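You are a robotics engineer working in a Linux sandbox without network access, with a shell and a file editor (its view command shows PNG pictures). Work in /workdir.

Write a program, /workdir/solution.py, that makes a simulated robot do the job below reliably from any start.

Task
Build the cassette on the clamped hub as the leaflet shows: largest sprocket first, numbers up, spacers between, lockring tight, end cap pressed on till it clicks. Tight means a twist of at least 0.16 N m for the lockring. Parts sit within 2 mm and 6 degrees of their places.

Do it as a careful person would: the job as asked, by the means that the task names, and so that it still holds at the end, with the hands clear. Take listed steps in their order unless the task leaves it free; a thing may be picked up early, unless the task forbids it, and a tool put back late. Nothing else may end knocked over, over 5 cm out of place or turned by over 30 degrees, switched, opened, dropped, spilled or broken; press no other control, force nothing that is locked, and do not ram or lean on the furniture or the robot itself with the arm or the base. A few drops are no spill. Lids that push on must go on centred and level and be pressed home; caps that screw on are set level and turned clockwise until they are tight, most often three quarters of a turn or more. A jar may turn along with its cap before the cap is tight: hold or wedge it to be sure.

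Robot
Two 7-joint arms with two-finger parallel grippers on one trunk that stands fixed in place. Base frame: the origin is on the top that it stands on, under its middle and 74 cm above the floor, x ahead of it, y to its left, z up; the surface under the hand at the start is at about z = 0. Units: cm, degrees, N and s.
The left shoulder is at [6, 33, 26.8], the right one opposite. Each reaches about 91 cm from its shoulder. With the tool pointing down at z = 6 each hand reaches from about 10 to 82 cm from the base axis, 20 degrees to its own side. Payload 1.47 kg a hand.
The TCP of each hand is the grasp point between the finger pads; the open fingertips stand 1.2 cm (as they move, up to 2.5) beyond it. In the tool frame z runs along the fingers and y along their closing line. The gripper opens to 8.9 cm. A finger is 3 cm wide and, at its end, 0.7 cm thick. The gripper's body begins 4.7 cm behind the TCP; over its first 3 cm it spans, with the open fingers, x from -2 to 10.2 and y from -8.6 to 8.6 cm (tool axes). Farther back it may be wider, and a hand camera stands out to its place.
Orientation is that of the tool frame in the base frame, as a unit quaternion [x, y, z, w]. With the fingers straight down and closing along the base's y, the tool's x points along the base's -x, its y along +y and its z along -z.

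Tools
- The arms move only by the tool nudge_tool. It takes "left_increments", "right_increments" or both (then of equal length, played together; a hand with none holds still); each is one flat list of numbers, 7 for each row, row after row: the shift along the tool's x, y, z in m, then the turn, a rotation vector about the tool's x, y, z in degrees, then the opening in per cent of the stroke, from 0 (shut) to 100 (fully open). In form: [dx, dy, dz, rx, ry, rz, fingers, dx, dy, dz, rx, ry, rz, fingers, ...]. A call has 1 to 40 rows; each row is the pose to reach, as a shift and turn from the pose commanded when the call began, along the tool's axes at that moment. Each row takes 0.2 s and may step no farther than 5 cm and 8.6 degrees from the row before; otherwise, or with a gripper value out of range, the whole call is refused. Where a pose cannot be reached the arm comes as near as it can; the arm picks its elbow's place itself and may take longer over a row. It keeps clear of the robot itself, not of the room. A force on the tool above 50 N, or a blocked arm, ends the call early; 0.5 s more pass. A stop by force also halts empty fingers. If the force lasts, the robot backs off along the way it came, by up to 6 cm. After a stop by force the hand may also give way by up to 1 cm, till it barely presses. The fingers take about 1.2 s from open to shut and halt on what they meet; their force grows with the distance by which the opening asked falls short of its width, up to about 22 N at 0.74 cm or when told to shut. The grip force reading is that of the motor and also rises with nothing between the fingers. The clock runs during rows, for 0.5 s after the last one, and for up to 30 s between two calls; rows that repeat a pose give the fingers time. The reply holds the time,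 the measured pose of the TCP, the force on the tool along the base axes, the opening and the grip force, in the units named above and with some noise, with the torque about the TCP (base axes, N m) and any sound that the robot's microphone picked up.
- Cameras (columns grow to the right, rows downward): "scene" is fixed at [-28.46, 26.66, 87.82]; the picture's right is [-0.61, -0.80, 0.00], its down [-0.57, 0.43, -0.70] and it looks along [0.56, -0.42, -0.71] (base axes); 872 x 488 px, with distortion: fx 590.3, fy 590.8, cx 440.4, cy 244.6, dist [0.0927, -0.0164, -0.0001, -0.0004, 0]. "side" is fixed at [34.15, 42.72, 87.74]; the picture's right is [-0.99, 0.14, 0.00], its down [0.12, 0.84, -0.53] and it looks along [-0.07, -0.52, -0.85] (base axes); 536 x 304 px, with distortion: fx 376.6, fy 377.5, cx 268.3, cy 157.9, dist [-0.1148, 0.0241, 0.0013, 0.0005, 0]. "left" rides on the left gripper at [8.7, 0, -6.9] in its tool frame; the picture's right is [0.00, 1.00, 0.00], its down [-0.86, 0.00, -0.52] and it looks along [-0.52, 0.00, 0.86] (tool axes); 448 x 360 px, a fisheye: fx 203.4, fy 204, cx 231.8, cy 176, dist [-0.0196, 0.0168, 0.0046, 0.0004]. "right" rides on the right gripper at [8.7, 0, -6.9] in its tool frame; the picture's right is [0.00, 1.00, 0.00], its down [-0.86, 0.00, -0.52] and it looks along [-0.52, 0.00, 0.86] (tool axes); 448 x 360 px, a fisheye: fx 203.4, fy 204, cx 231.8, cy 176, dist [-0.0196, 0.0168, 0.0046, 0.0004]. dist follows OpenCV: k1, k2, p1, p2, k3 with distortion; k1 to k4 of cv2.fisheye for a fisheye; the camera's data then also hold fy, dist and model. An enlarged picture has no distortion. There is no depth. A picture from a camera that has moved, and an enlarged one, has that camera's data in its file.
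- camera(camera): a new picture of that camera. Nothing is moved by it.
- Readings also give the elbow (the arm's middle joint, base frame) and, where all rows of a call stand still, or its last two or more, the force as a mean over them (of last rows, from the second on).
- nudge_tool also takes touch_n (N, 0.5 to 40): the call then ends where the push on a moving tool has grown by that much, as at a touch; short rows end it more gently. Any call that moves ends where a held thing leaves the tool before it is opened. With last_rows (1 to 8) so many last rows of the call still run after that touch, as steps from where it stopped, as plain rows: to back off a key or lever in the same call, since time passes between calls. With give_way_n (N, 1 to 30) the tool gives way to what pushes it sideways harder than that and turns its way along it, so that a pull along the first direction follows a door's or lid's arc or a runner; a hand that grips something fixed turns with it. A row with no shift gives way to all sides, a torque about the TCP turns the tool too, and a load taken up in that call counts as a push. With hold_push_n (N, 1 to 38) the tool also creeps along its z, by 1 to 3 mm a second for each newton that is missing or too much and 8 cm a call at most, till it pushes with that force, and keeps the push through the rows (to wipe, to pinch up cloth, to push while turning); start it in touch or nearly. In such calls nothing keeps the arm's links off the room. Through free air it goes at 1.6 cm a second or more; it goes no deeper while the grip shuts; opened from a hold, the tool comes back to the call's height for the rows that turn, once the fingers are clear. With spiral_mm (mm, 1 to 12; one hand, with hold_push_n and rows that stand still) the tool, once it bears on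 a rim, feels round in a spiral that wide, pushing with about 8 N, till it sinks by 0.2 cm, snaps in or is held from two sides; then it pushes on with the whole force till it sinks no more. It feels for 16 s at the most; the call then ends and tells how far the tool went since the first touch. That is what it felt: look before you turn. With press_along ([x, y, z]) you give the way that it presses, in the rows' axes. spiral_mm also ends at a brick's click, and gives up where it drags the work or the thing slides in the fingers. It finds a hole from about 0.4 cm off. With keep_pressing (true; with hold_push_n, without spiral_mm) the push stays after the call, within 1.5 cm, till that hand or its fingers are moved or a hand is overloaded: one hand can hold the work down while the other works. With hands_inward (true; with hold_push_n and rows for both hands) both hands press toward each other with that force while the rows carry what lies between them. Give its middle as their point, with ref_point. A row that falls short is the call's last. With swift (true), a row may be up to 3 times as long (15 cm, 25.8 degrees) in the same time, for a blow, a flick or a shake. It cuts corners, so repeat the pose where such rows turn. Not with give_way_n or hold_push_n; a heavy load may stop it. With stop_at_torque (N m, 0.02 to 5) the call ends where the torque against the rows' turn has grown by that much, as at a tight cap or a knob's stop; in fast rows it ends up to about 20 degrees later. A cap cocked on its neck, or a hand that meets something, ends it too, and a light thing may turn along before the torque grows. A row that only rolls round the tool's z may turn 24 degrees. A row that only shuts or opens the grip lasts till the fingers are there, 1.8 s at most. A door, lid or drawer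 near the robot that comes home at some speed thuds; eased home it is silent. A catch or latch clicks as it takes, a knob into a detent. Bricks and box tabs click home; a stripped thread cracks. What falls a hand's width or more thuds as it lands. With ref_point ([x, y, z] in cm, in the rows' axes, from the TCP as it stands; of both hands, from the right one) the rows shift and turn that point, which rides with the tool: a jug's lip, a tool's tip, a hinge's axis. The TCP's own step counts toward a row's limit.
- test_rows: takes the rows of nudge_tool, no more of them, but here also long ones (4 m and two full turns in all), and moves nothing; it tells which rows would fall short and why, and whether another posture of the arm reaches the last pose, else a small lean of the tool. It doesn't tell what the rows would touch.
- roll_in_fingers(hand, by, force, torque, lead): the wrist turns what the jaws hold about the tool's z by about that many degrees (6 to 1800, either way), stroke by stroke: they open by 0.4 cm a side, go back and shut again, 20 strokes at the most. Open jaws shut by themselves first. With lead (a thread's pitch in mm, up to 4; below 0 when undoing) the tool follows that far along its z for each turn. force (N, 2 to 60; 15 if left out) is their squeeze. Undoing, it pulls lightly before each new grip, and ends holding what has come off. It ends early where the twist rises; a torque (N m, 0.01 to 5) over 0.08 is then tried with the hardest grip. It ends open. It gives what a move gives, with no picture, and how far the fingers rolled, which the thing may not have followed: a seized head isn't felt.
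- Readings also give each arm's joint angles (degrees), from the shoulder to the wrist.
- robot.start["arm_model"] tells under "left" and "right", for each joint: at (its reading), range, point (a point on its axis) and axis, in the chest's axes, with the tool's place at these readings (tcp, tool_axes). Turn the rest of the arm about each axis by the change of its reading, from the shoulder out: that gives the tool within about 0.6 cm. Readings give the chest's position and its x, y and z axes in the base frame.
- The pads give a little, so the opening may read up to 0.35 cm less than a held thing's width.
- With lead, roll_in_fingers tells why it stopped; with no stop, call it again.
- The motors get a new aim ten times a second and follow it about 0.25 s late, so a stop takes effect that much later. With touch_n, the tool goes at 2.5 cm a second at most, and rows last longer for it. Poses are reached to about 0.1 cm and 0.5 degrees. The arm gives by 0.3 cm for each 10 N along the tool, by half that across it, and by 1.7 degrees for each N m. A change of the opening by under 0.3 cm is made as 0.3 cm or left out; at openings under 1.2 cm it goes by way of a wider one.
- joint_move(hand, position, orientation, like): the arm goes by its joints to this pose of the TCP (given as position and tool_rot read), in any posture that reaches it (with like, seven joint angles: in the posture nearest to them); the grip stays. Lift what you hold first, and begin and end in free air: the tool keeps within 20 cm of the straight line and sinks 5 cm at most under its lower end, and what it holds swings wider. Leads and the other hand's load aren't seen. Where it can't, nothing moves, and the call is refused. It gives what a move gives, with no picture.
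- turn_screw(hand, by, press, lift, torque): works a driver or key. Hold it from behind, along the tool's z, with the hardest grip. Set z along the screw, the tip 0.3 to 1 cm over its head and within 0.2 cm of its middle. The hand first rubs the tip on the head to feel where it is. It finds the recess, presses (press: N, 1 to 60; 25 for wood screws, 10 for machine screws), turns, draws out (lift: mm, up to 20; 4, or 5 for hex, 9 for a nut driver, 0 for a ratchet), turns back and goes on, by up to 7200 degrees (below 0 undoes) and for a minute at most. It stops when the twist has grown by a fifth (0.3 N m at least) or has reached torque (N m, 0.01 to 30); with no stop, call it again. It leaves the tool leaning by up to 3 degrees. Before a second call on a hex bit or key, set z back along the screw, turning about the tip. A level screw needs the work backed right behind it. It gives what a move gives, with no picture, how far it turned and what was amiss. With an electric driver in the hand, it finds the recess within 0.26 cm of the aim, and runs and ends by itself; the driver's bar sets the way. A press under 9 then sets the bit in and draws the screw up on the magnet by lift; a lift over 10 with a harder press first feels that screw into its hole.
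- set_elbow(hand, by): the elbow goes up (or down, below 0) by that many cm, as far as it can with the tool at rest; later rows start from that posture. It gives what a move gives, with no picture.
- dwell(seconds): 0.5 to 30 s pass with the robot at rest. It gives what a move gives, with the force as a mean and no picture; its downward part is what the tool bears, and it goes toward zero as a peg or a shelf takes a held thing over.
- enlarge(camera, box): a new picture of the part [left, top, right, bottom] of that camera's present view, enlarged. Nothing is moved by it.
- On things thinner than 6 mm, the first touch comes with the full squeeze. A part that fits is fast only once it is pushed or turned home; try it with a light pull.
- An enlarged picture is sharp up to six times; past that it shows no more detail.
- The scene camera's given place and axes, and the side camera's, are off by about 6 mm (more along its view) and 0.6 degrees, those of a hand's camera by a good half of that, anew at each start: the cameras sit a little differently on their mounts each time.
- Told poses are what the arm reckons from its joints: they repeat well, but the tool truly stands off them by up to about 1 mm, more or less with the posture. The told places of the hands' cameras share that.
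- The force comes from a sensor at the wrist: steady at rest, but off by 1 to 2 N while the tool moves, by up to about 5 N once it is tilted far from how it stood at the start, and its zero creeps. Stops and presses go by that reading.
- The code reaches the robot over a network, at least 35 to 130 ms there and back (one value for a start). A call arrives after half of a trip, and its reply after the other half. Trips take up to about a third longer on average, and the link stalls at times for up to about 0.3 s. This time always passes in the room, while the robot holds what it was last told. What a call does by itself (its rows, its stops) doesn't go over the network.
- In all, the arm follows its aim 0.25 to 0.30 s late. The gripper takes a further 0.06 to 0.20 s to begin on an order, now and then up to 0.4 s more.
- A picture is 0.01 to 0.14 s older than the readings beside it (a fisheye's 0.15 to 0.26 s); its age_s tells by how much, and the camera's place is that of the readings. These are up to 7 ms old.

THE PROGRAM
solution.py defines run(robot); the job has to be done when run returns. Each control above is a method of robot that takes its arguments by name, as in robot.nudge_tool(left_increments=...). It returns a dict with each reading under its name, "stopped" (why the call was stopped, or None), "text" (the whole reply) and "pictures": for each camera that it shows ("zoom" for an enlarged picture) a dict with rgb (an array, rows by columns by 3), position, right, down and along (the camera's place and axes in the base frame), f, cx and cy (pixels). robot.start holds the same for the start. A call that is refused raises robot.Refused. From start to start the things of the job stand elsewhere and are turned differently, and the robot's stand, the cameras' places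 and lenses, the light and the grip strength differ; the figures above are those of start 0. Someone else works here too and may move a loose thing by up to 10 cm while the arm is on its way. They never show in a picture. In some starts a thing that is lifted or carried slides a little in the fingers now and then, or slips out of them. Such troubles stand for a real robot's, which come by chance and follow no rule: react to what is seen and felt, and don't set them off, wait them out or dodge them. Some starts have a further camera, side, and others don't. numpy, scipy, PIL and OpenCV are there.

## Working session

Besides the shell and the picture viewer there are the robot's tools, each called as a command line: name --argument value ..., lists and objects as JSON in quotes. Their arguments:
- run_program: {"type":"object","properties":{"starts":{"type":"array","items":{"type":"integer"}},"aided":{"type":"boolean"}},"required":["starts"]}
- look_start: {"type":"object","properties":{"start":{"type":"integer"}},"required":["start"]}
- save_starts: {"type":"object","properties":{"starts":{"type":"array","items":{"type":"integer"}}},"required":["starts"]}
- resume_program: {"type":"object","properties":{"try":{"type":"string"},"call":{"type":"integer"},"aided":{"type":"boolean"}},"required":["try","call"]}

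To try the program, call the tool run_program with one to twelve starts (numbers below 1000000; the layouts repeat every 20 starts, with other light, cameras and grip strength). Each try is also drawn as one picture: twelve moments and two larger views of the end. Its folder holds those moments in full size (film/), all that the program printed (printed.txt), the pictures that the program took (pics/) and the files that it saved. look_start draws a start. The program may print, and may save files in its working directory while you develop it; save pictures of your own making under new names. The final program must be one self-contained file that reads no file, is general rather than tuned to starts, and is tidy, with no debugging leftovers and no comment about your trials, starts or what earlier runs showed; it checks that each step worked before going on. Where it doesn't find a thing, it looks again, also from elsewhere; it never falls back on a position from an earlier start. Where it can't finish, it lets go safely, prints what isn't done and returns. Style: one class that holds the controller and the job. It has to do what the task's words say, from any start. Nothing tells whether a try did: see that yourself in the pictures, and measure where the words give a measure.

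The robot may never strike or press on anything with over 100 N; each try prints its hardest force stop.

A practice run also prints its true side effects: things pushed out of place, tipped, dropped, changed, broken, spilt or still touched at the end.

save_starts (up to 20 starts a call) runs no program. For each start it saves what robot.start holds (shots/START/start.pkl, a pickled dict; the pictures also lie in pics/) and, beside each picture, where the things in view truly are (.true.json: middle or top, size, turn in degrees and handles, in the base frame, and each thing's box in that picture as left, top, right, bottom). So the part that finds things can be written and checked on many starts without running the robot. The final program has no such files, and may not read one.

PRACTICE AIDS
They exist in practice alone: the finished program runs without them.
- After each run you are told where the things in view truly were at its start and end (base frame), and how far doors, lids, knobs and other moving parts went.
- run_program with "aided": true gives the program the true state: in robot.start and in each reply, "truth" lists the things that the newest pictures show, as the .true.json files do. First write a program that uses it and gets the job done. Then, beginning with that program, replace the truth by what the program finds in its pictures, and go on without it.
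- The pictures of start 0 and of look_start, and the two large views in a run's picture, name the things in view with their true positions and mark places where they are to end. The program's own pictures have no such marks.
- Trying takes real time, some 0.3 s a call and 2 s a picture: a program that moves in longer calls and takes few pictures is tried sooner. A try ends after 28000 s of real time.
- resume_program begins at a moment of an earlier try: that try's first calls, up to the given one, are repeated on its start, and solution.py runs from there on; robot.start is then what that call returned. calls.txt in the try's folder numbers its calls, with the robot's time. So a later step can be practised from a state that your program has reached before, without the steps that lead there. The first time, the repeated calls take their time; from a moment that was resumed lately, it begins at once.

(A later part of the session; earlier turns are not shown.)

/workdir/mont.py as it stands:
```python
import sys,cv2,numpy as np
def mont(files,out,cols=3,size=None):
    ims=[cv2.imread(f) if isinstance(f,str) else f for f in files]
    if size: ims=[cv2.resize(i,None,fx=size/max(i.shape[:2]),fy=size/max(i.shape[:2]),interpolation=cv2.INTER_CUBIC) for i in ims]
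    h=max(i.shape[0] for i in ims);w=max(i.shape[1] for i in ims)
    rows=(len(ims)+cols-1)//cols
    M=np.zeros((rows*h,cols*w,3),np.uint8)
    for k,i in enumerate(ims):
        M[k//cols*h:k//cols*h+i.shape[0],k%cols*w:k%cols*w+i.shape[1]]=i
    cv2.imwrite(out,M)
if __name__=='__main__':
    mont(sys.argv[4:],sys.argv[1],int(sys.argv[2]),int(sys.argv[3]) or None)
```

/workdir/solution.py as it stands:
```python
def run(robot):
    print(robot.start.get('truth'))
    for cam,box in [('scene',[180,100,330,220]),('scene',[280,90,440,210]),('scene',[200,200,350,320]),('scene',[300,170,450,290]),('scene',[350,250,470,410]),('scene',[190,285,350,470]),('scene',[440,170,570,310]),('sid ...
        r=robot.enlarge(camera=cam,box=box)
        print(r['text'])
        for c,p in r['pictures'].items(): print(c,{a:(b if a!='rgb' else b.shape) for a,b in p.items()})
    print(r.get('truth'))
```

View /workdir/v/a.png

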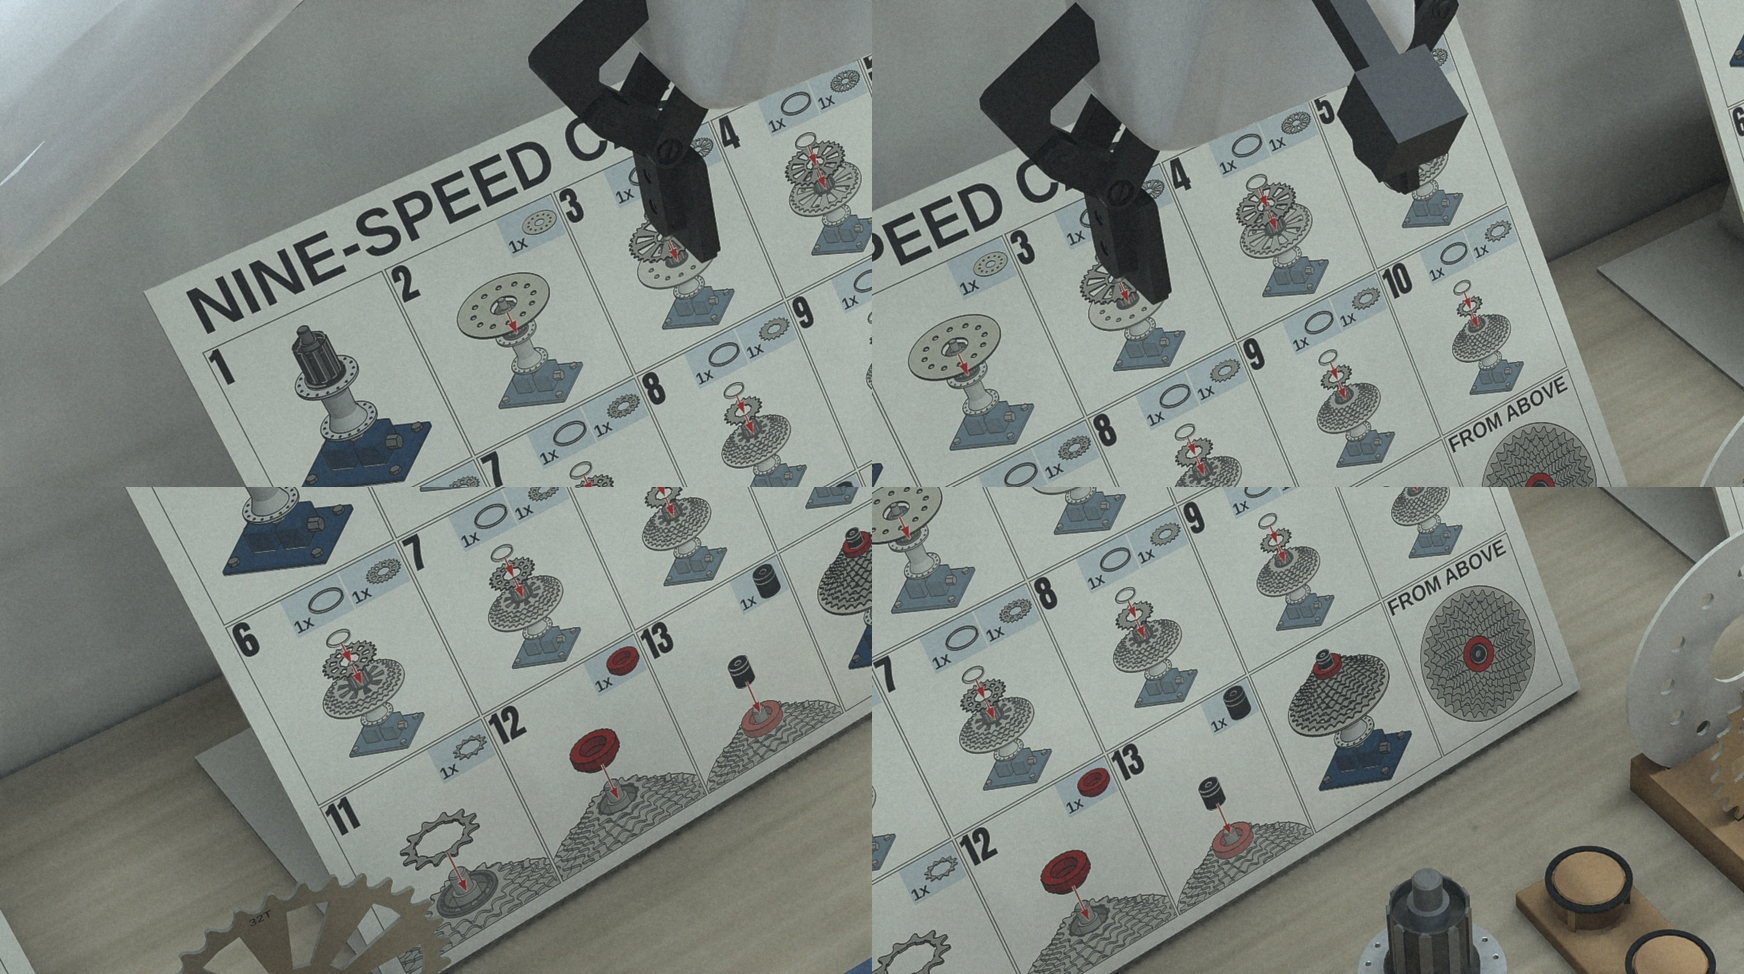

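View /workdir/v/b.png

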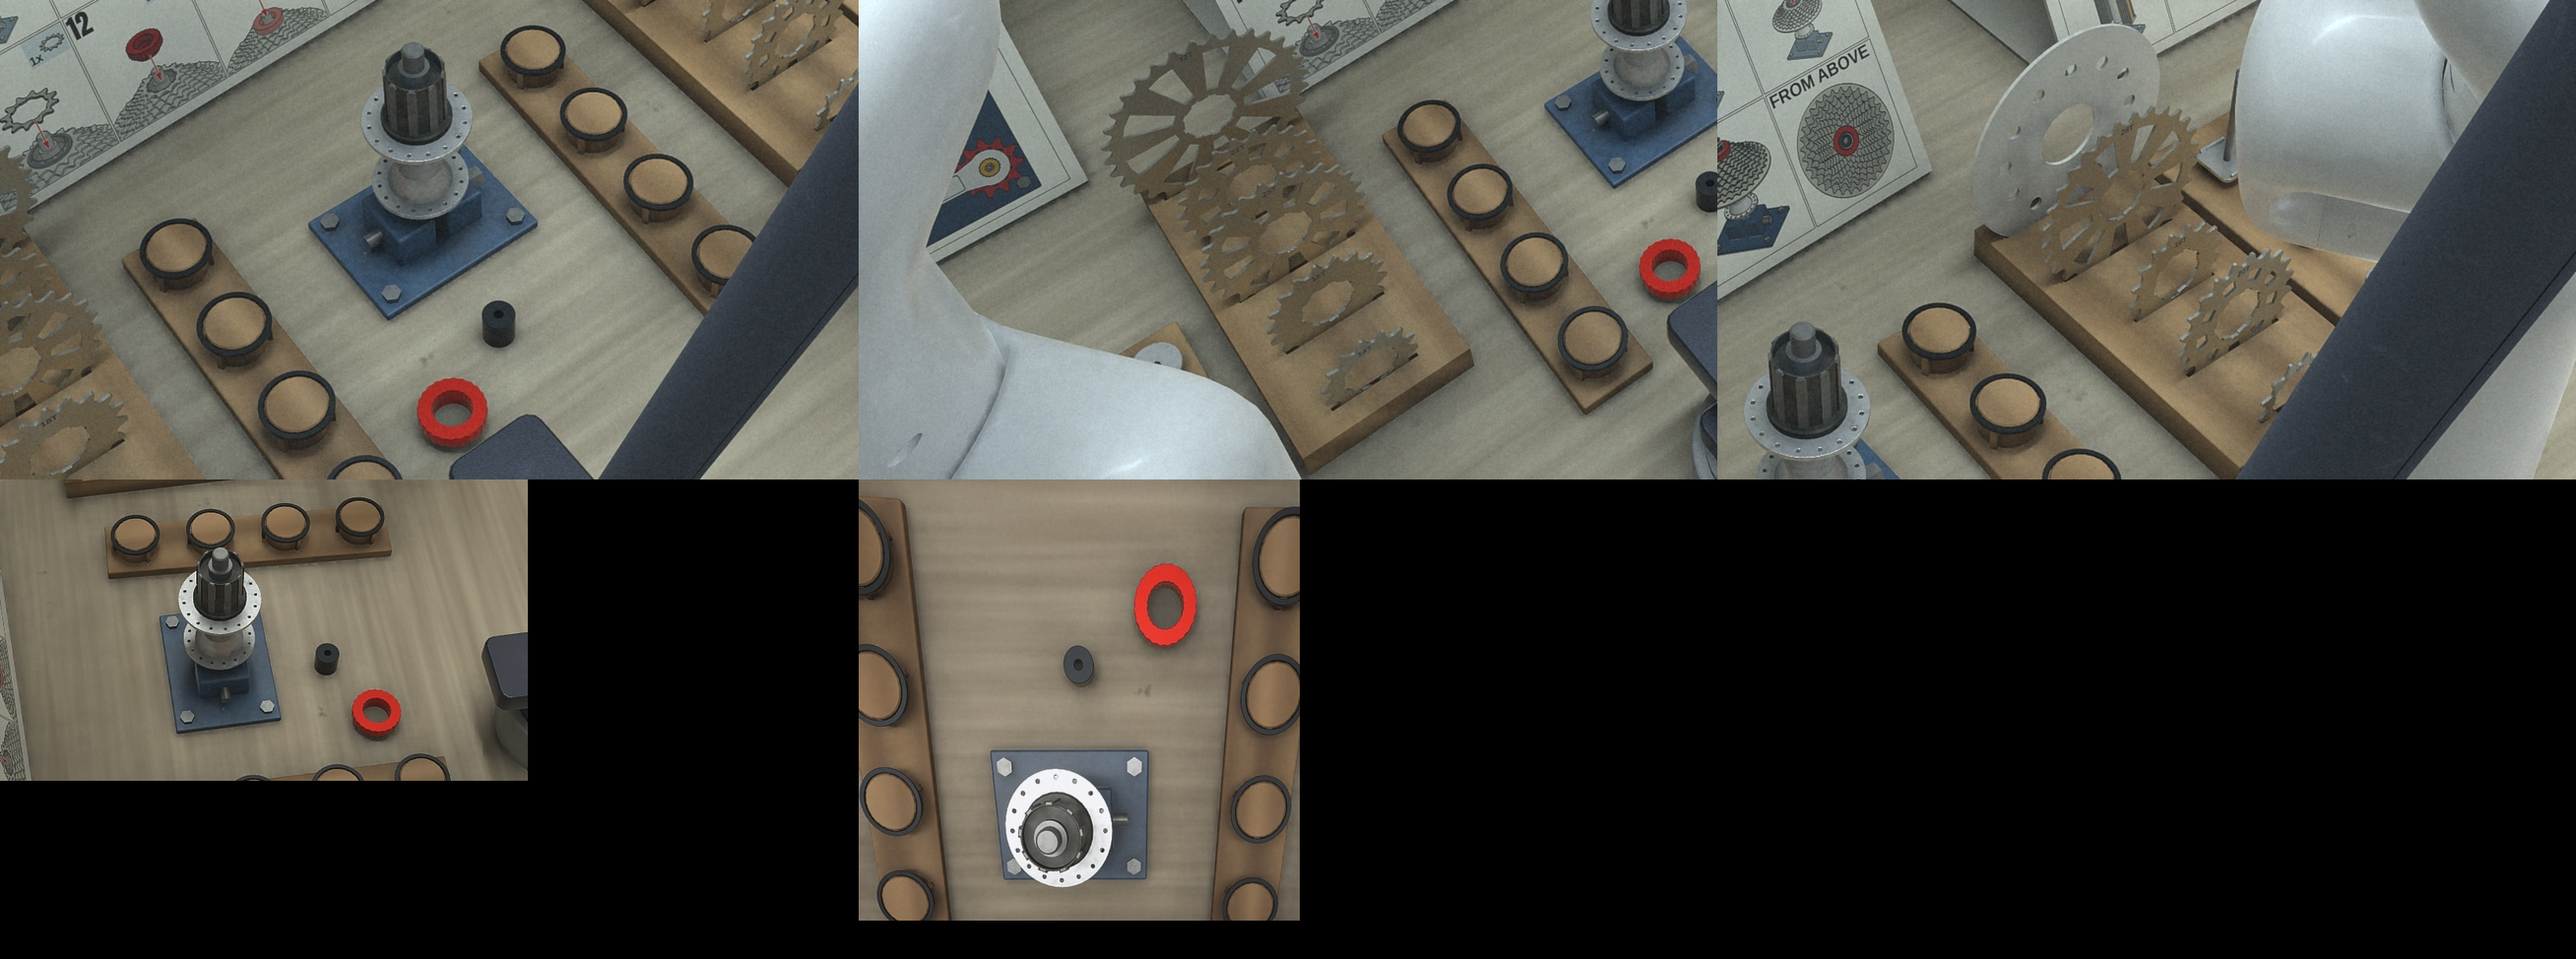

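```bash
cd /workdir; python3 mont.py v/a.png 3 0 $(for s in 1 2 3 4 5 6 7 8 9; do echo shots/$s/pics/000_scene.png; done); python3 mont.py v/b.png 5 0 $(for s in $(seq 0 19); do echo shots/$s/pics/000_left.png; done)
```

```text
(no output)
```

View /workdir/v/a.png

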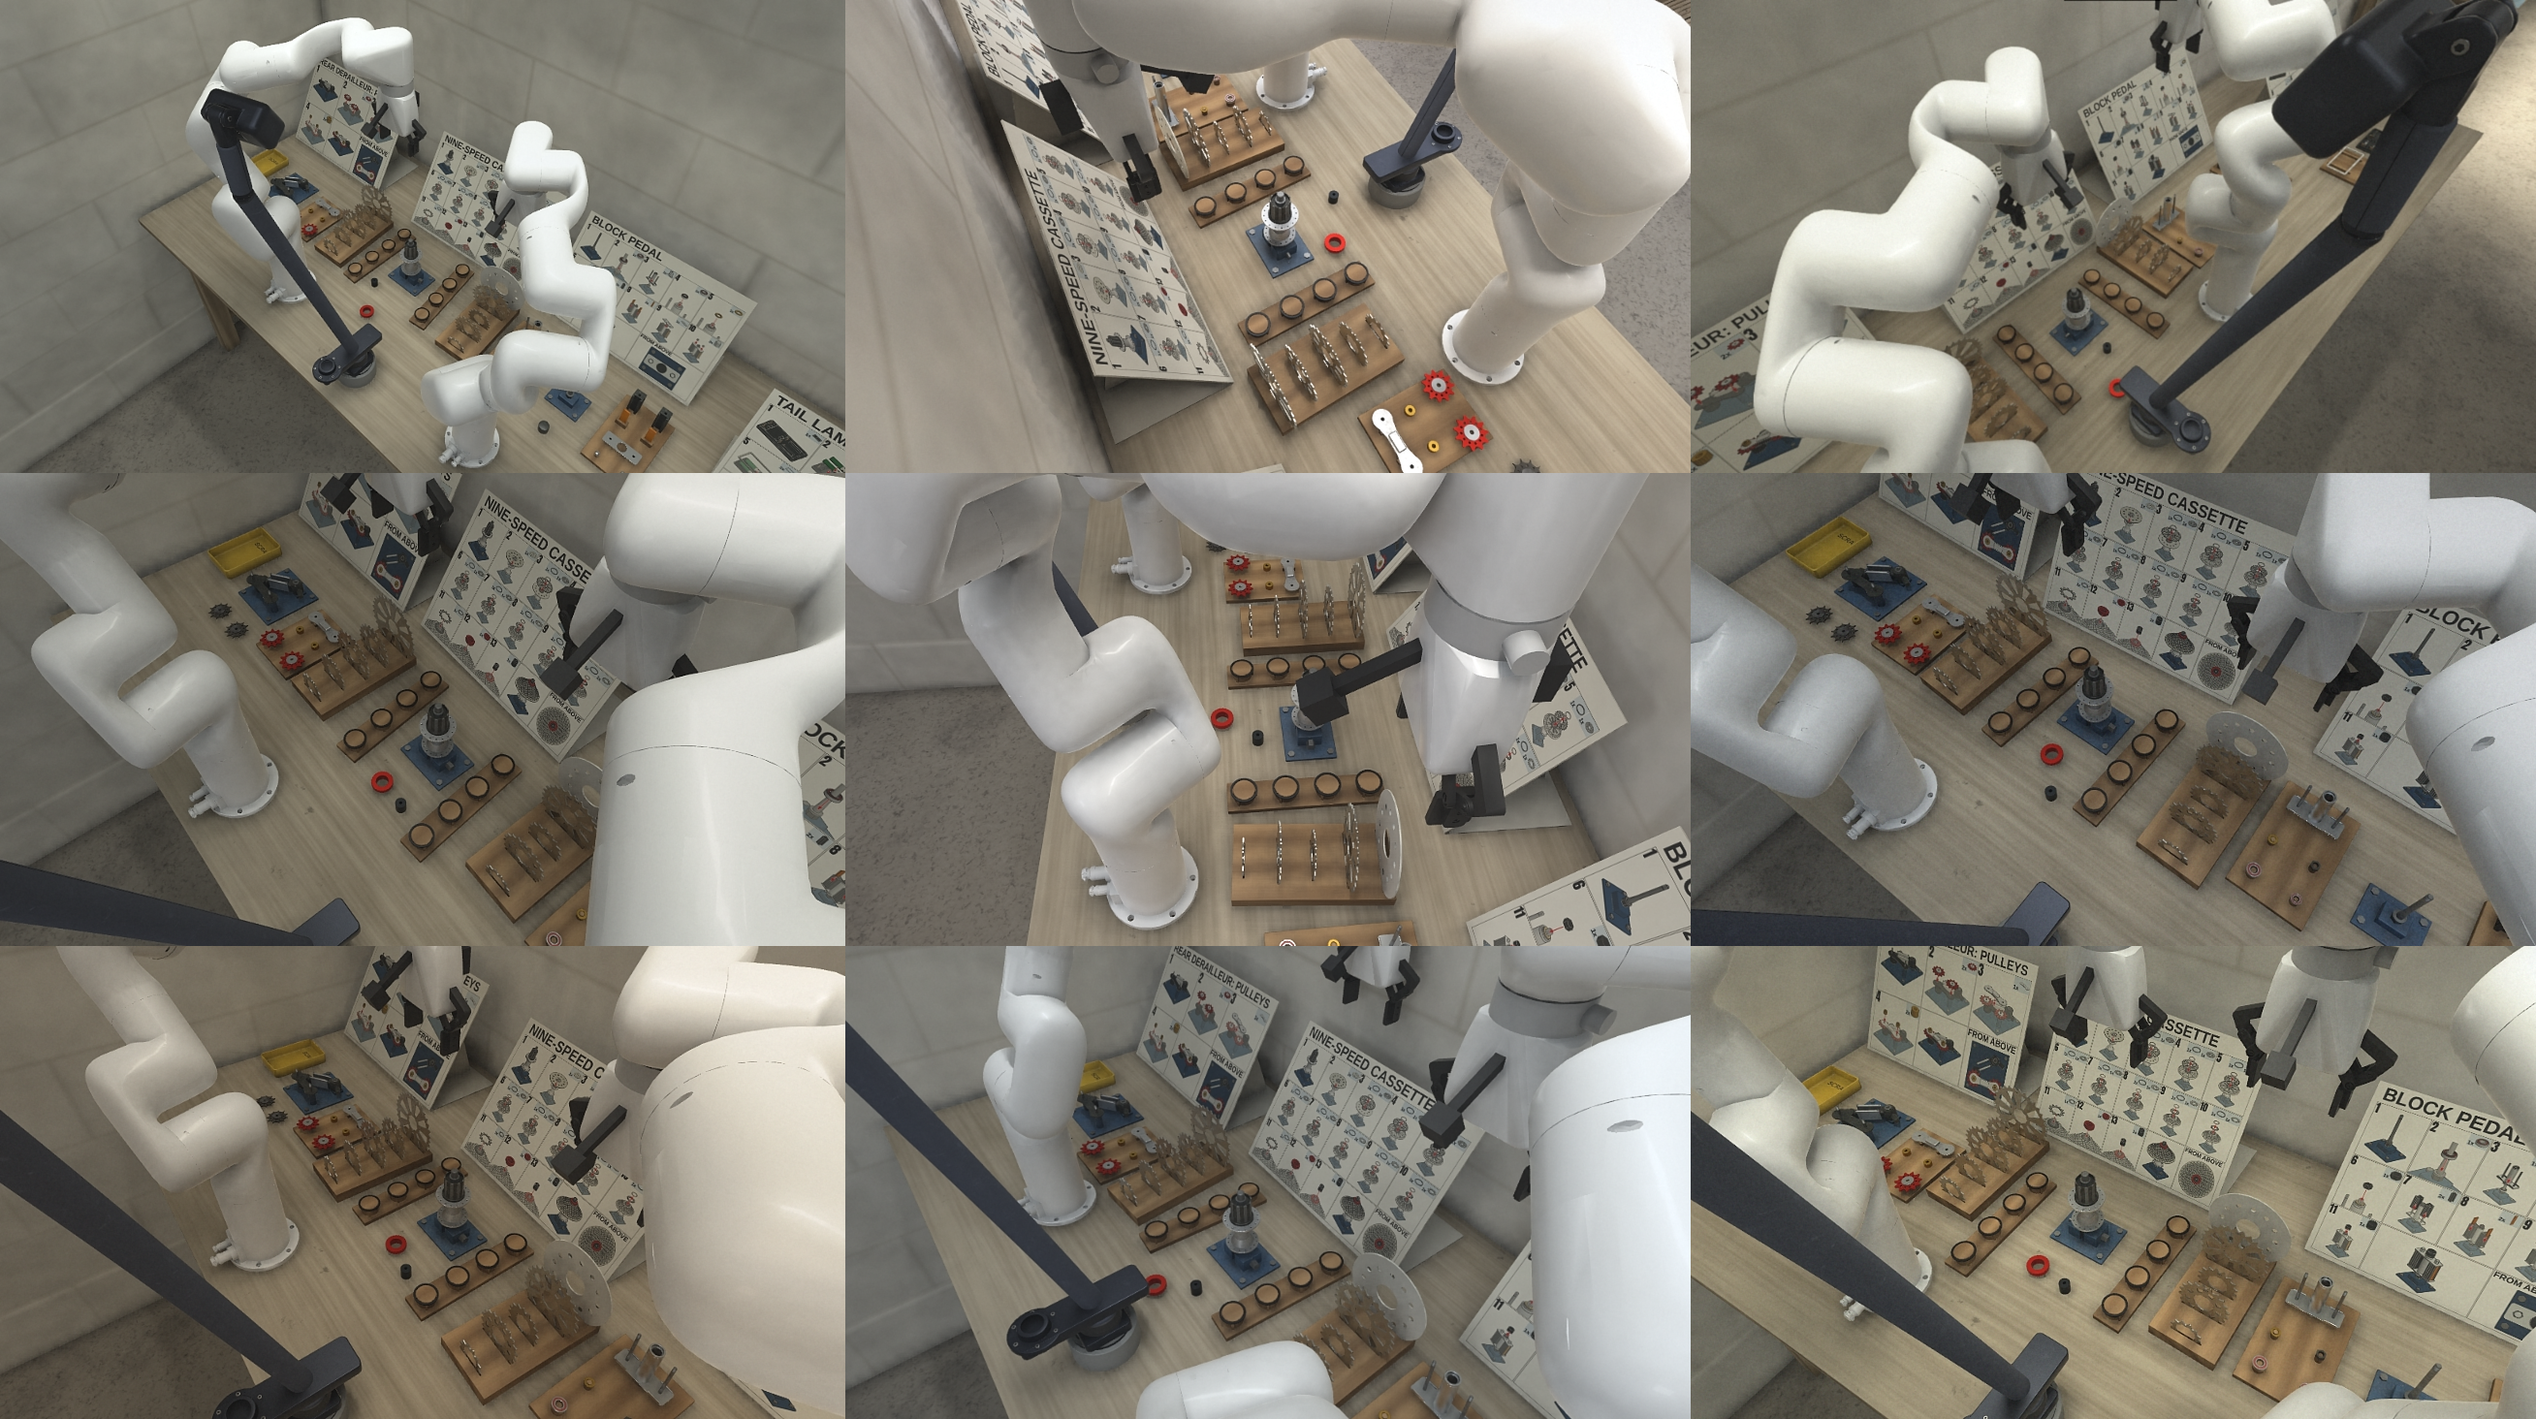

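View /workdir/v/b.png

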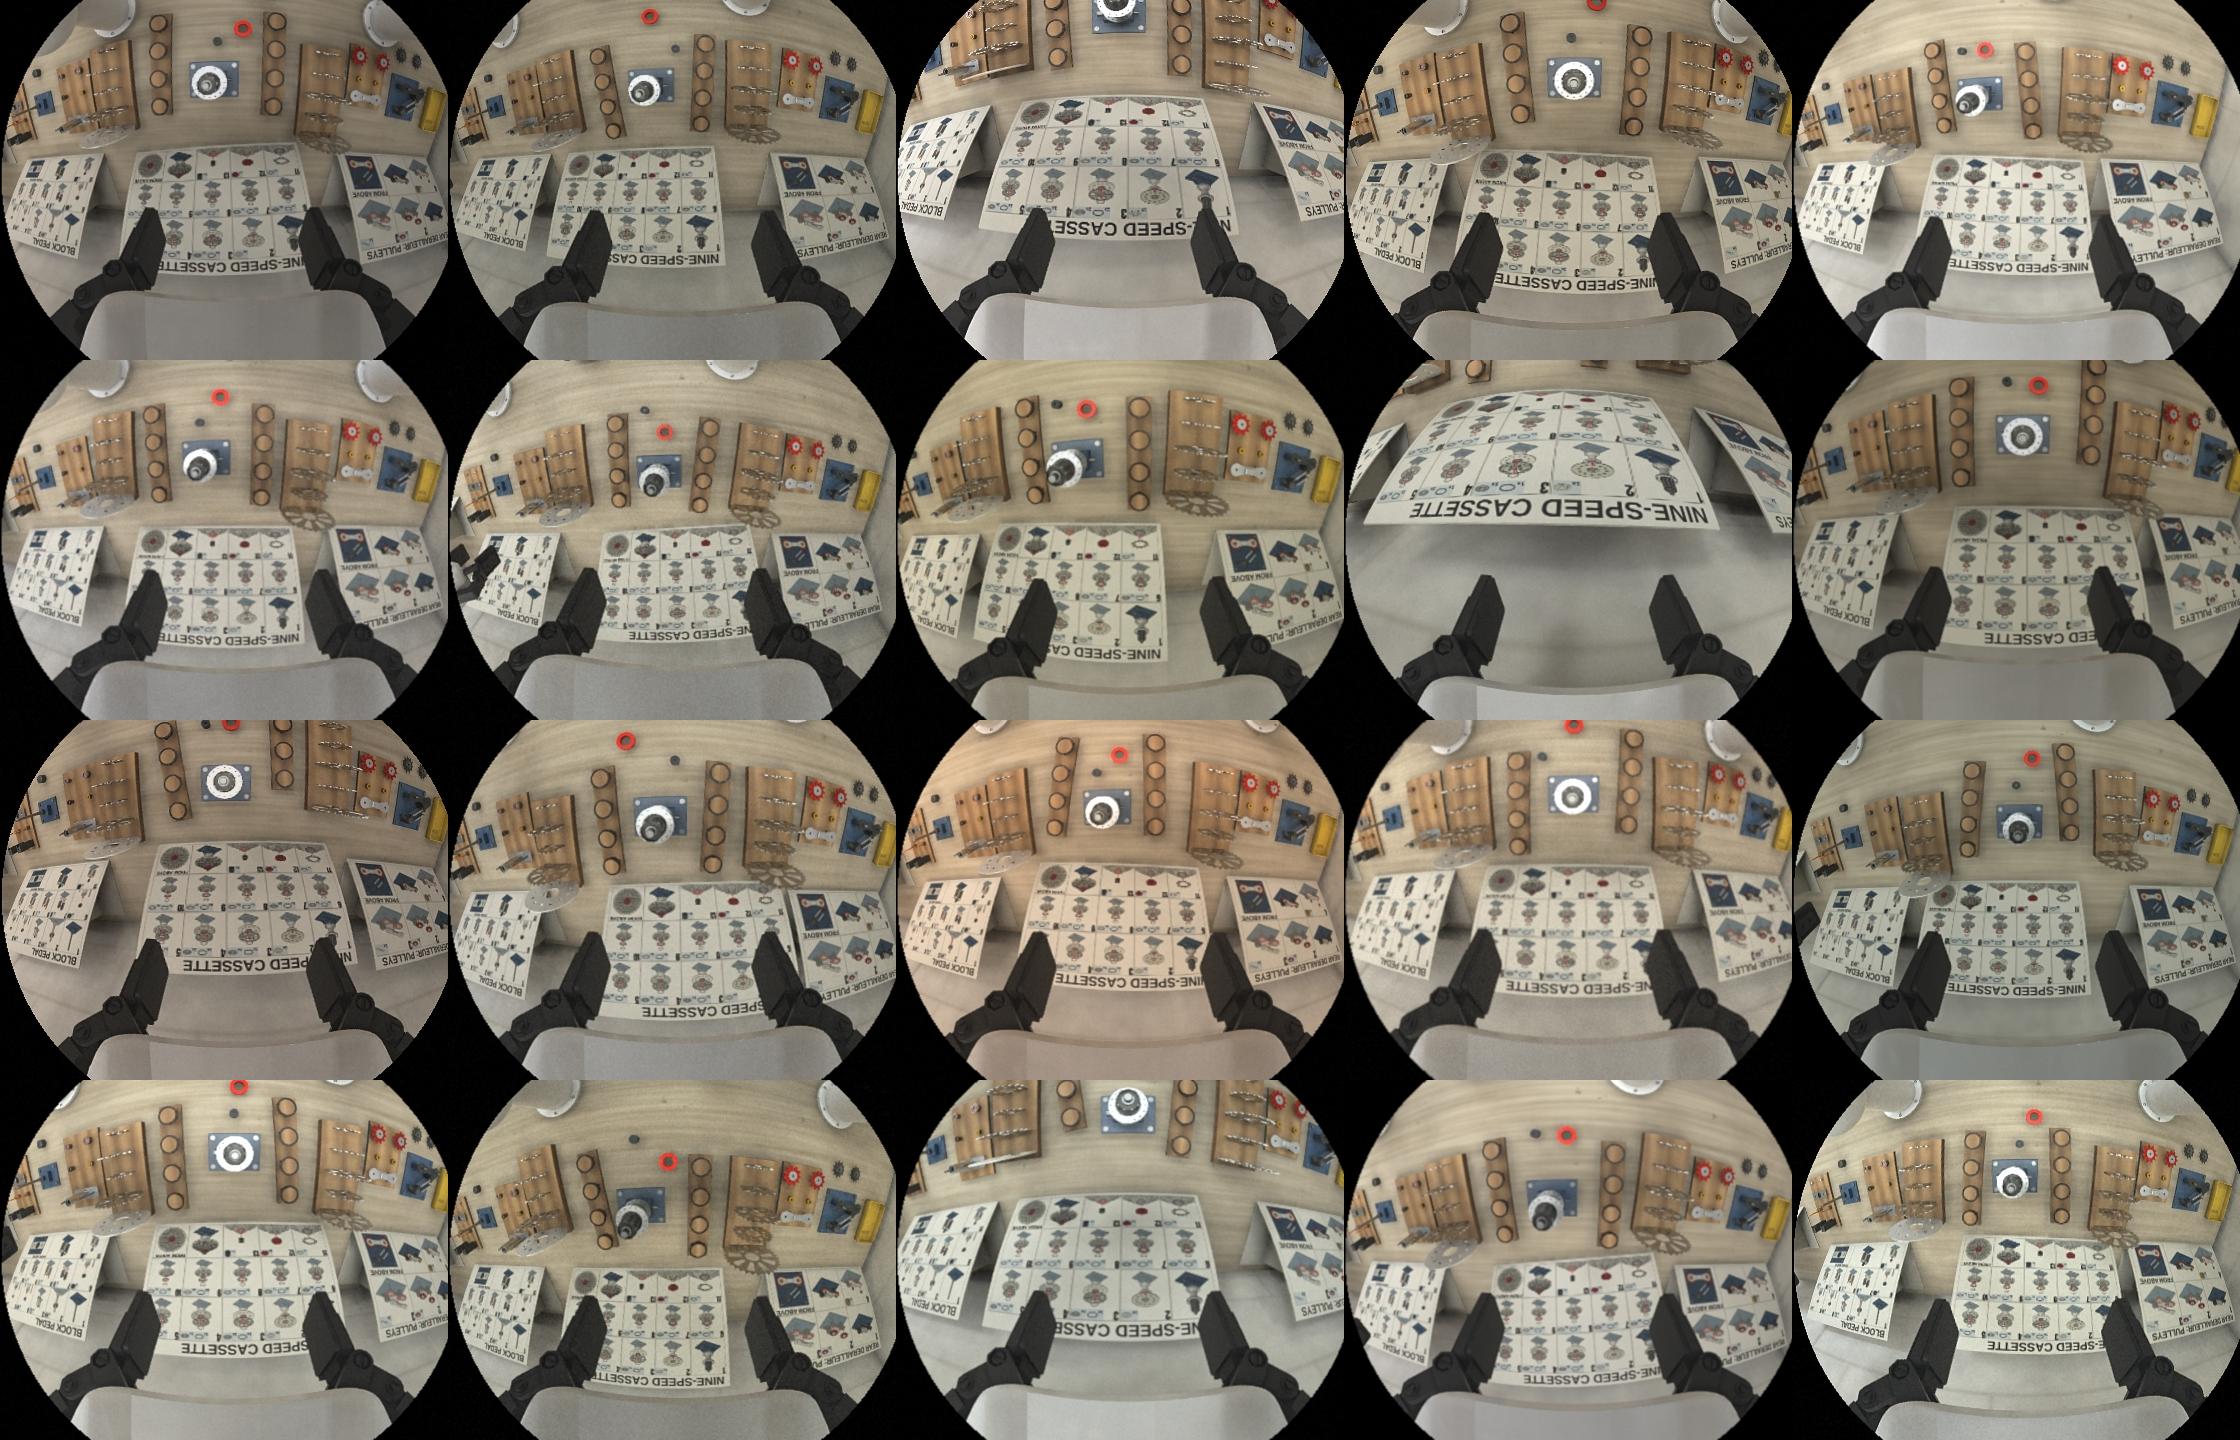

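```bash
cd /workdir; cat > tools_dump.py <<'E'
import json,glob,pickle,sys,numpy as np
NUM={'thirty-two':32,'twenty-eight':28,'twenty-five':25,'twenty-two':22,'twenty':20,'eighteen':18,'sixteen':16,'fourteen':14,'twelve':12,'eleven':11}
def truth(s):
    th={}
    for f in glob.glob(f'shots/{s}/pics/*.true.json'):
        for t in json.load(open(f))['things']:
            th[(t['name'],tuple(t.get('centre',t.get('top',[]))))]=t
    return list(th.values())
def short(n):
    if 'tooth' in n: return str(NUM[n.replace('shiny ','').split('-tooth')[0]])
    return {'spoke guard':'G','sprocket spacer':'sp'}.get(n,n)
if __name__=='__main__':
  for s in range(20):
    T=truth(s)
    sp=[t for t in T if short(t['name'])=='sp']; o=[t for t in T if short(t['name'])!='sp']
    my=np.mean([t['centre'][1] for t in o])
    out=f'{s:2d} '
    for sg in (1,-1):
        r=sorted([t for t in o if sg*(t['centre'][1]-my)>0],key=lambda t:-t['centre'][0])
        out+=' '.join(short(t['name']) for t in r)+f" far={r[0]['centre'][:2]} yaw={set(t['yaw'] for t in r)} tilt={set(t['tilt'] for t in r)} | "
    for sg in (1,-1):
        r=sorted([t for t in sp if sg*(t['centre'][1]-my+2*sg*0)>0],key=lambda t:t['centre'][0])
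        out+=f"{len(r)} near={r[0]['centre'][:2]} yaw={r[0]['yaw']} | "
    print(out)
E
python3 tools_dump.py
```

```text
 0 32 22 25 18 14 far=[37.6, 15.8] yaw={-90.0} tilt={88} | G 28 16 20 far=[35.2, -34.0] yaw={-90.0} tilt={88} | 4 near=[12.4, 4.3] yaw=-90.0 | 3 near=[11.9, -20.6] yaw=-93.0 | 
 1 32 22 25 18 14 far=[40.0, 34.8] yaw={-88.0} tilt={88} | G 28 16 20 far=[40.5, -13.3] yaw={-86.0} tilt={88} | 4 near=[20.8, 23.5] yaw=-92.0 | 3 near=[22.4, -1.2] yaw=-83.0 | 
 2 32 22 25 18 14 far=[39.9, 24.8] yaw={-88.0} tilt={88} | G 28 16 20 far=[35.1, -24.0] yaw={-90.0} tilt={88} | 4 near=[17.5, 13.3] yaw=-89.0 | 3 near=[15.4, -12.5] yaw=-87.0 | 
 3 32 22 25 18 14 far=[35.1, 21.0] yaw={-90.0} tilt={88} | G 28 16 20 far=[37.7, -28.2] yaw={-87.0} tilt={88} | 4 near=[16.4, 9.1] yaw=-92.0 | 3 near=[13.6, -16.4] yaw=-86.0 | 
 4 32 22 25 18 14 far=[45.1, 41.0] yaw={-90.0} tilt={88} | G 28 16 20 far=[47.5, -8.3] yaw={-91.0} tilt={88} | 4 near=[25.8, 27.0] yaw=-84.0 | 3 near=[23.6, 5.1] yaw=-86.0 | 
 5 32 22 25 18 14 far=[42.3, 14.5] yaw={-90.0} tilt={88} | G 28 16 20 far=[38.1, -33.1] yaw={-95.0} tilt={88} | 4 near=[20.7, 3.8] yaw=-90.0 | 3 near=[19.5, -20.6] yaw=-90.0 | 
 6 32 22 25 18 14 far=[44.2, 39.5] yaw={-93.0} tilt={88} | G 28 16 20 far=[42.9, -8.4] yaw={-90.0} tilt={88} | 4 near=[24.9, 27.9] yaw=-95.0 | 3 near=[23.1, 6.4] yaw=-92.0 | 
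 7 32 22 25 18 14 far=[42.8, 39.6] yaw={-91.0} tilt={88} | G 28 16 20 far=[41.8, -8.0] yaw={-93.0} tilt={88} | 4 near=[25.7, 28.8] yaw=-90.0 | 3 near=[23.2, 5.9] yaw=-90.0 | 
 8 32 22 25 18 14 far=[35.2, 25.9] yaw={-86.0} tilt={88} | G 28 16 20 far=[35.4, -23.1] yaw={-89.0} tilt={88} | 4 near=[16.0, 13.8] yaw=-94.0 | 3 near=[17.1, -8.8] yaw=-94.0 | 
 9 32 22 25 18 14 far=[43.1, 35.3] yaw={-92.0} tilt={88} | G 28 16 20 far=[41.2, -13.6] yaw={-91.0} tilt={88} | 4 near=[15.2, 25.5] yaw=-91.0 | 3 near=[20.1, -1.4] yaw=-92.0 | 
10 32 22 25 18 14 far=[39.7, 29.9] yaw={-88.0} tilt={88} | G 28 16 20 far=[47.2, -20.2] yaw={-90.0} tilt={88} | 4 near=[15.3, 17.6] yaw=-87.0 | 3 near=[22.6, -7.2] yaw=-82.0 | 
11 32 22 25 18 14 far=[45.1, 30.0] yaw={-87.0} tilt={88} | G 28 16 20 far=[49.8, -19.9] yaw={-93.0} tilt={88} | 4 near=[26.6, 17.6] yaw=-92.0 | 3 near=[26.8, -5.6] yaw=-88.0 | 
12 32 22 25 18 14 far=[45.1, 21.0] yaw={-90.0} tilt={88} | G 28 16 20 far=[45.1, -29.0] yaw={-90.0} tilt={88} | 4 near=[20.9, 6.5] yaw=-88.0 | 3 near=[20.8, -12.8] yaw=-101.0 | 
13 32 22 25 18 14 far=[36.7, 20.4] yaw={-85.0} tilt={88} | G 28 16 20 far=[36.4, -28.7] yaw={-91.0} tilt={88} | 4 near=[12.9, 8.4] yaw=-91.0 | 3 near=[17.9, -15.7] yaw=-93.0 | 
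14 32 22 25 18 14 far=[42.4, 40.8] yaw={-85.0} tilt={88} | G 28 16 20 far=[48.0, -8.2] yaw={-90.0} tilt={88} | 4 near=[18.8, 26.2] yaw=-84.0 | 3 near=[22.9, 5.6] yaw=-97.0 | 
15 32 22 25 18 14 far=[42.6, 35.6] yaw={-88.0} tilt={88} | G 28 16 20 far=[43.4, -14.0] yaw={-89.0} tilt={88} | 4 near=[20.4, 21.5] yaw=-85.0 | 3 near=[22.0, -2.6] yaw=-89.0 | 
16 32 22 25 18 14 far=[45.1, 11.0] yaw={-90.0} tilt={88} | G 28 16 20 far=[40.2, -38.4] yaw={-85.0} tilt={88} | 4 near=[26.9, -0.9] yaw=-90.0 | 3 near=[24.8, -25.5] yaw=-83.0 | 
17 32 22 25 18 14 far=[39.0, 24.8] yaw={-92.0} tilt={88} | G 28 16 20 far=[37.4, -23.7] yaw={-92.0} tilt={88} | 4 near=[18.1, 13.2] yaw=-95.0 | 3 near=[12.1, -12.8] yaw=-82.0 | 
18 32 22 25 18 14 far=[41.8, 39.5] yaw={-92.0} tilt={88} | G 28 16 20 far=[44.9, -8.3] yaw={-87.0} tilt={88} | 4 near=[25.7, 28.8] yaw=-90.0 | 3 near=[24.2, 3.9] yaw=-87.0 | 
19 32 22 25 18 14 far=[43.1, 21.0] yaw={-90.0} tilt={88} | G 28 16 20 far=[40.6, -28.9] yaw={-96.0} tilt={88} | 4 near=[21.3, 6.6] yaw=-87.0 | 3 near=[21.6, -13.3] yaw=-96.0 | 
```

```bash
cd /workdir; mkdir -p dev; cat > dev/lib0.py <<'E'
import numpy as np, cv2, pickle
from scipy.spatial.transform import Rotation as Rot
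CAM_P=np.array([8.7,0,-6.9]); CAM_R=np.array([[0,1,0],[-0.8555,0,-0.5178],[-0.5178,0,0.8555]]).T
def unit(v):
    v=np.asarray(v,float); return v/np.linalg.norm(v)
def frame(z,x):
    z=unit(z); x=np.asarray(x,float); x=unit(x-z*(x@z)); return np.column_stack([x,np.cross(z,x),z])
class Ctl:
    def __init__(s,robot):
        s.r=robot; s.last=robot.start; s.grip={'left':100,'right':100}; s.n=0
    def pose(s,h):
        return np.array(s.last[h+'_position'],float),Rot.from_quat(s.last[h+'_tool_rot']).as_matrix()
    def rows(s,h,p,R,step=3.5,turn=7.5,grip=None):
        p0,R0=s.pose(h); d=R0.T@(np.asarray(p,float)-p0); rv=Rot.from_matrix(R0.T@R).as_rotvec(degrees=True)
        n=int(max(1,np.ceil(np.linalg.norm(d)/step),np.ceil(np.linalg.norm(rv)/turn)))
        g=s.grip[h] if grip is None else grip
        return [[*(d*k/n/100),*(rv*k/n),g] for k in range(1,n+1)]
    def move(s,h,p,R,step=3.5,turn=7.5,grip=None,hold=1,**kw):
        rows=s.rows(h,p,R,step,turn,grip); rows+= [rows[-1]]*hold
        if grip is not None: s.grip[h]=grip
        s.last=s.r.nudge_tool(**{h+'_increments':[float(v) for r in rows for v in r]},**kw)
        q,Q=s.pose(h)
        print('move',h,np.round(p,2),'err',np.round(q-p,2),round(np.degrees(Rot.from_matrix(Q.T@R).magnitude()),2),s.last['stopped'],'F',s.last[h+'_ft_force'],'J',s.last[h+'_joint angles'],'t',s.last['t'],list(s.last.get('pictures',{})))
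        return s.last
    def campose(s,pos,target,down):
        along=unit(np.asarray(target,float)-pos); dn=np.asarray(down,float); dn=unit(dn-along*(dn@along))
        C=np.column_stack([np.cross(dn,along),dn,along]); R=C@CAM_R.T
        return np.asarray(pos,float)-R@CAM_P,R
    def zoom(s,h,half=37,c=(232,176)):
        return s.r.enlarge(camera=h,box=[int(c[0]-half),int(c[1]-half),int(c[0]+half),int(c[1]+half)])
E
cat > dev/cam.py <<'E'
import numpy as np,cv2,json,pickle
def load(base):
    j=json.load(open(base+'.json')); j={k:(np.array(v) if isinstance(v,list) else v) for k,v in j.items()}
    j['rgb']=cv2.imread(base+'.png')[:,:,::-1].copy(); return j
def axes(p): 
    M=np.column_stack([p['right'],p['down'],p['along']]); u,_,vt=np.linalg.svd(M); return u@vt
def project(p,X):
    c=(np.atleast_2d(X)-p['position'])@axes(p); fy=p.get('fy',p['f'])
    if p.get('model')=='fisheye':
        r=np.hypot(c[:,0],c[:,1]); th=np.arctan2(r,c[:,2]); k=p['dist']
        td=th*(1+k[0]*th**2+k[1]*th**4+k[2]*th**6+k[3]*th**8); xy=c[:,:2]*(td/np.maximum(r,1e-9))[:,None]
    elif p.get('model')=='radial':
        xy=cv2.projectPoints(c.astype(float),np.zeros(3),np.zeros(3),np.eye(3),np.array(p['dist'],float))[0][:,0]
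    else: xy=c[:,:2]/c[:,2:]
    return xy*[p['f'],fy]+[p['cx'],p['cy']]
def ray(p,uv):
    xy=(np.atleast_2d(uv).astype(float)-[p['cx'],p['cy']])/[p['f'],p.get('fy',p['f'])]
    if p.get('model')=='fisheye':
        td=np.hypot(*xy.T); th=td.copy(); k=p['dist']
        for _ in range(10): th=td/(1+k[0]*th**2+k[1]*th**4+k[2]*th**6+k[3]*th**8)
        d=np.column_stack([xy*(np.sin(th)/np.maximum(td,1e-9))[:,None],np.cos(th)])
    else:
        if p.get('model')=='radial': xy=cv2.undistortPoints(xy[:,None],np.eye(3),np.array(p['dist'],float))[:,0]
        d=np.column_stack([xy,np.ones(len(xy))]); d/=np.linalg.norm(d,axis=1)[:,None]
    return d@axes(p).T
def onz(p,uv,z):
    d=ray(p,uv); return p['position']+d*((z-p['position'][2])/d[:,2])[:,None]
def tri(obs):
    A=np.zeros((3,3));b=np.zeros(3)
    for p,uv in obs:
        d=ray(p,uv)[0];M=np.eye(3)-np.outer(d,d);A+=M;b+=M@p['position']
    return np.linalg.solve(A,b)
def rect(p,origin,u,v,half,res):
    n=int(round(2*half/res)); g=(np.arange(n)-(n-1)/2)*res; U,V=np.meshgrid(g,g)
    X=np.asarray(origin,float)+U.reshape(-1,1)*np.asarray(u,float)+V.reshape(-1,1)*np.asarray(v,float)
    m=project(p,X).reshape(n,n,2).astype(np.float32)
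    return cv2.remap(p['rgb'],m[...,0],m[...,1],cv2.INTER_CUBIC)
E
cd dev; python3 -c "
from cam import *
L=load('../shots/0/pics/000_left');S=load('../shots/0/pics/000_scene');D=load('../shots/0/pics/000_side')
print(tri([(L,(205,87)),(S,(404,267)),(D,(271,133))]))
print(onz(L,(213,79),0.6),onz(L,(243,28),1),onz(L,(218,41),2))
print(tri([(S,(183,170)),(L,(310,265))]))
"
```

```text
[26.46557239 -8.26603378 16.20515908]
[[26.0921915  -9.17436528  0.6       ]] [[14.58802207 -2.75859989  1.        ]] [[17.66987153 -7.91084878  2.        ]]
[62.08201194 12.68612981 22.68119818]
```

```bash
cd /workdir; cat > dev/e1.py <<'E'
def run(robot):
    c=Ctl(robot); H=np.array([26.15,-9.1,14.5])
    p,R=c.campose(H+[0,0,16],H,[1,0,0]); r=c.move('left',p,R); print(r['text'])
    c.zoom('left',37)
    p,R=c.campose(H+[-11,0,12],H+[0,0,-2],[1,0,0]); c.move('left',p,R); c.zoom('left',45)
    p,R=c.campose(H+[0,0,17],H,[1,0,0]); c.move('left',p+[0,0,3],R)
    p,R=c.campose(H+[0,11,12],H+[0,0,-2],[0,-1,0]); c.move('left',p+[0,0,4],R);c.move('left',p,R); c.zoom('left',45)
    c.move('left',p+[0,0,5],R)
    T=np.array([18.8,4.2,2.7]);p,R=c.campose(T+[0,0,26],T,[1,0,0]); c.move('left',p+[0,0,5],R);
    p,R=c.campose(T+[0,0,20],T,[1,0,0]); c.move('left',p,R);c.zoom('left',37)
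    T=np.array([18.2,15.7,3.7]);p,R=c.campose(T+[-6,0,22],T,[1,0,0]); c.move('left',p+[0,0,5],R);c.move('left',p,R);c.zoom('left',37);c.zoom('left',80,(232,230))
    T=np.array([15.8,-34,3.3]);p,R=c.campose(T+[0,0,25],T,[1,0,0]); c.move('right',p+[0,0,5],R);c.move('right',p,R);c.zoom('right',37);c.zoom('right',80,(232,230))
E
cat dev/lib0.py dev/e1.py > solution.py
```

```text
(no output)
```

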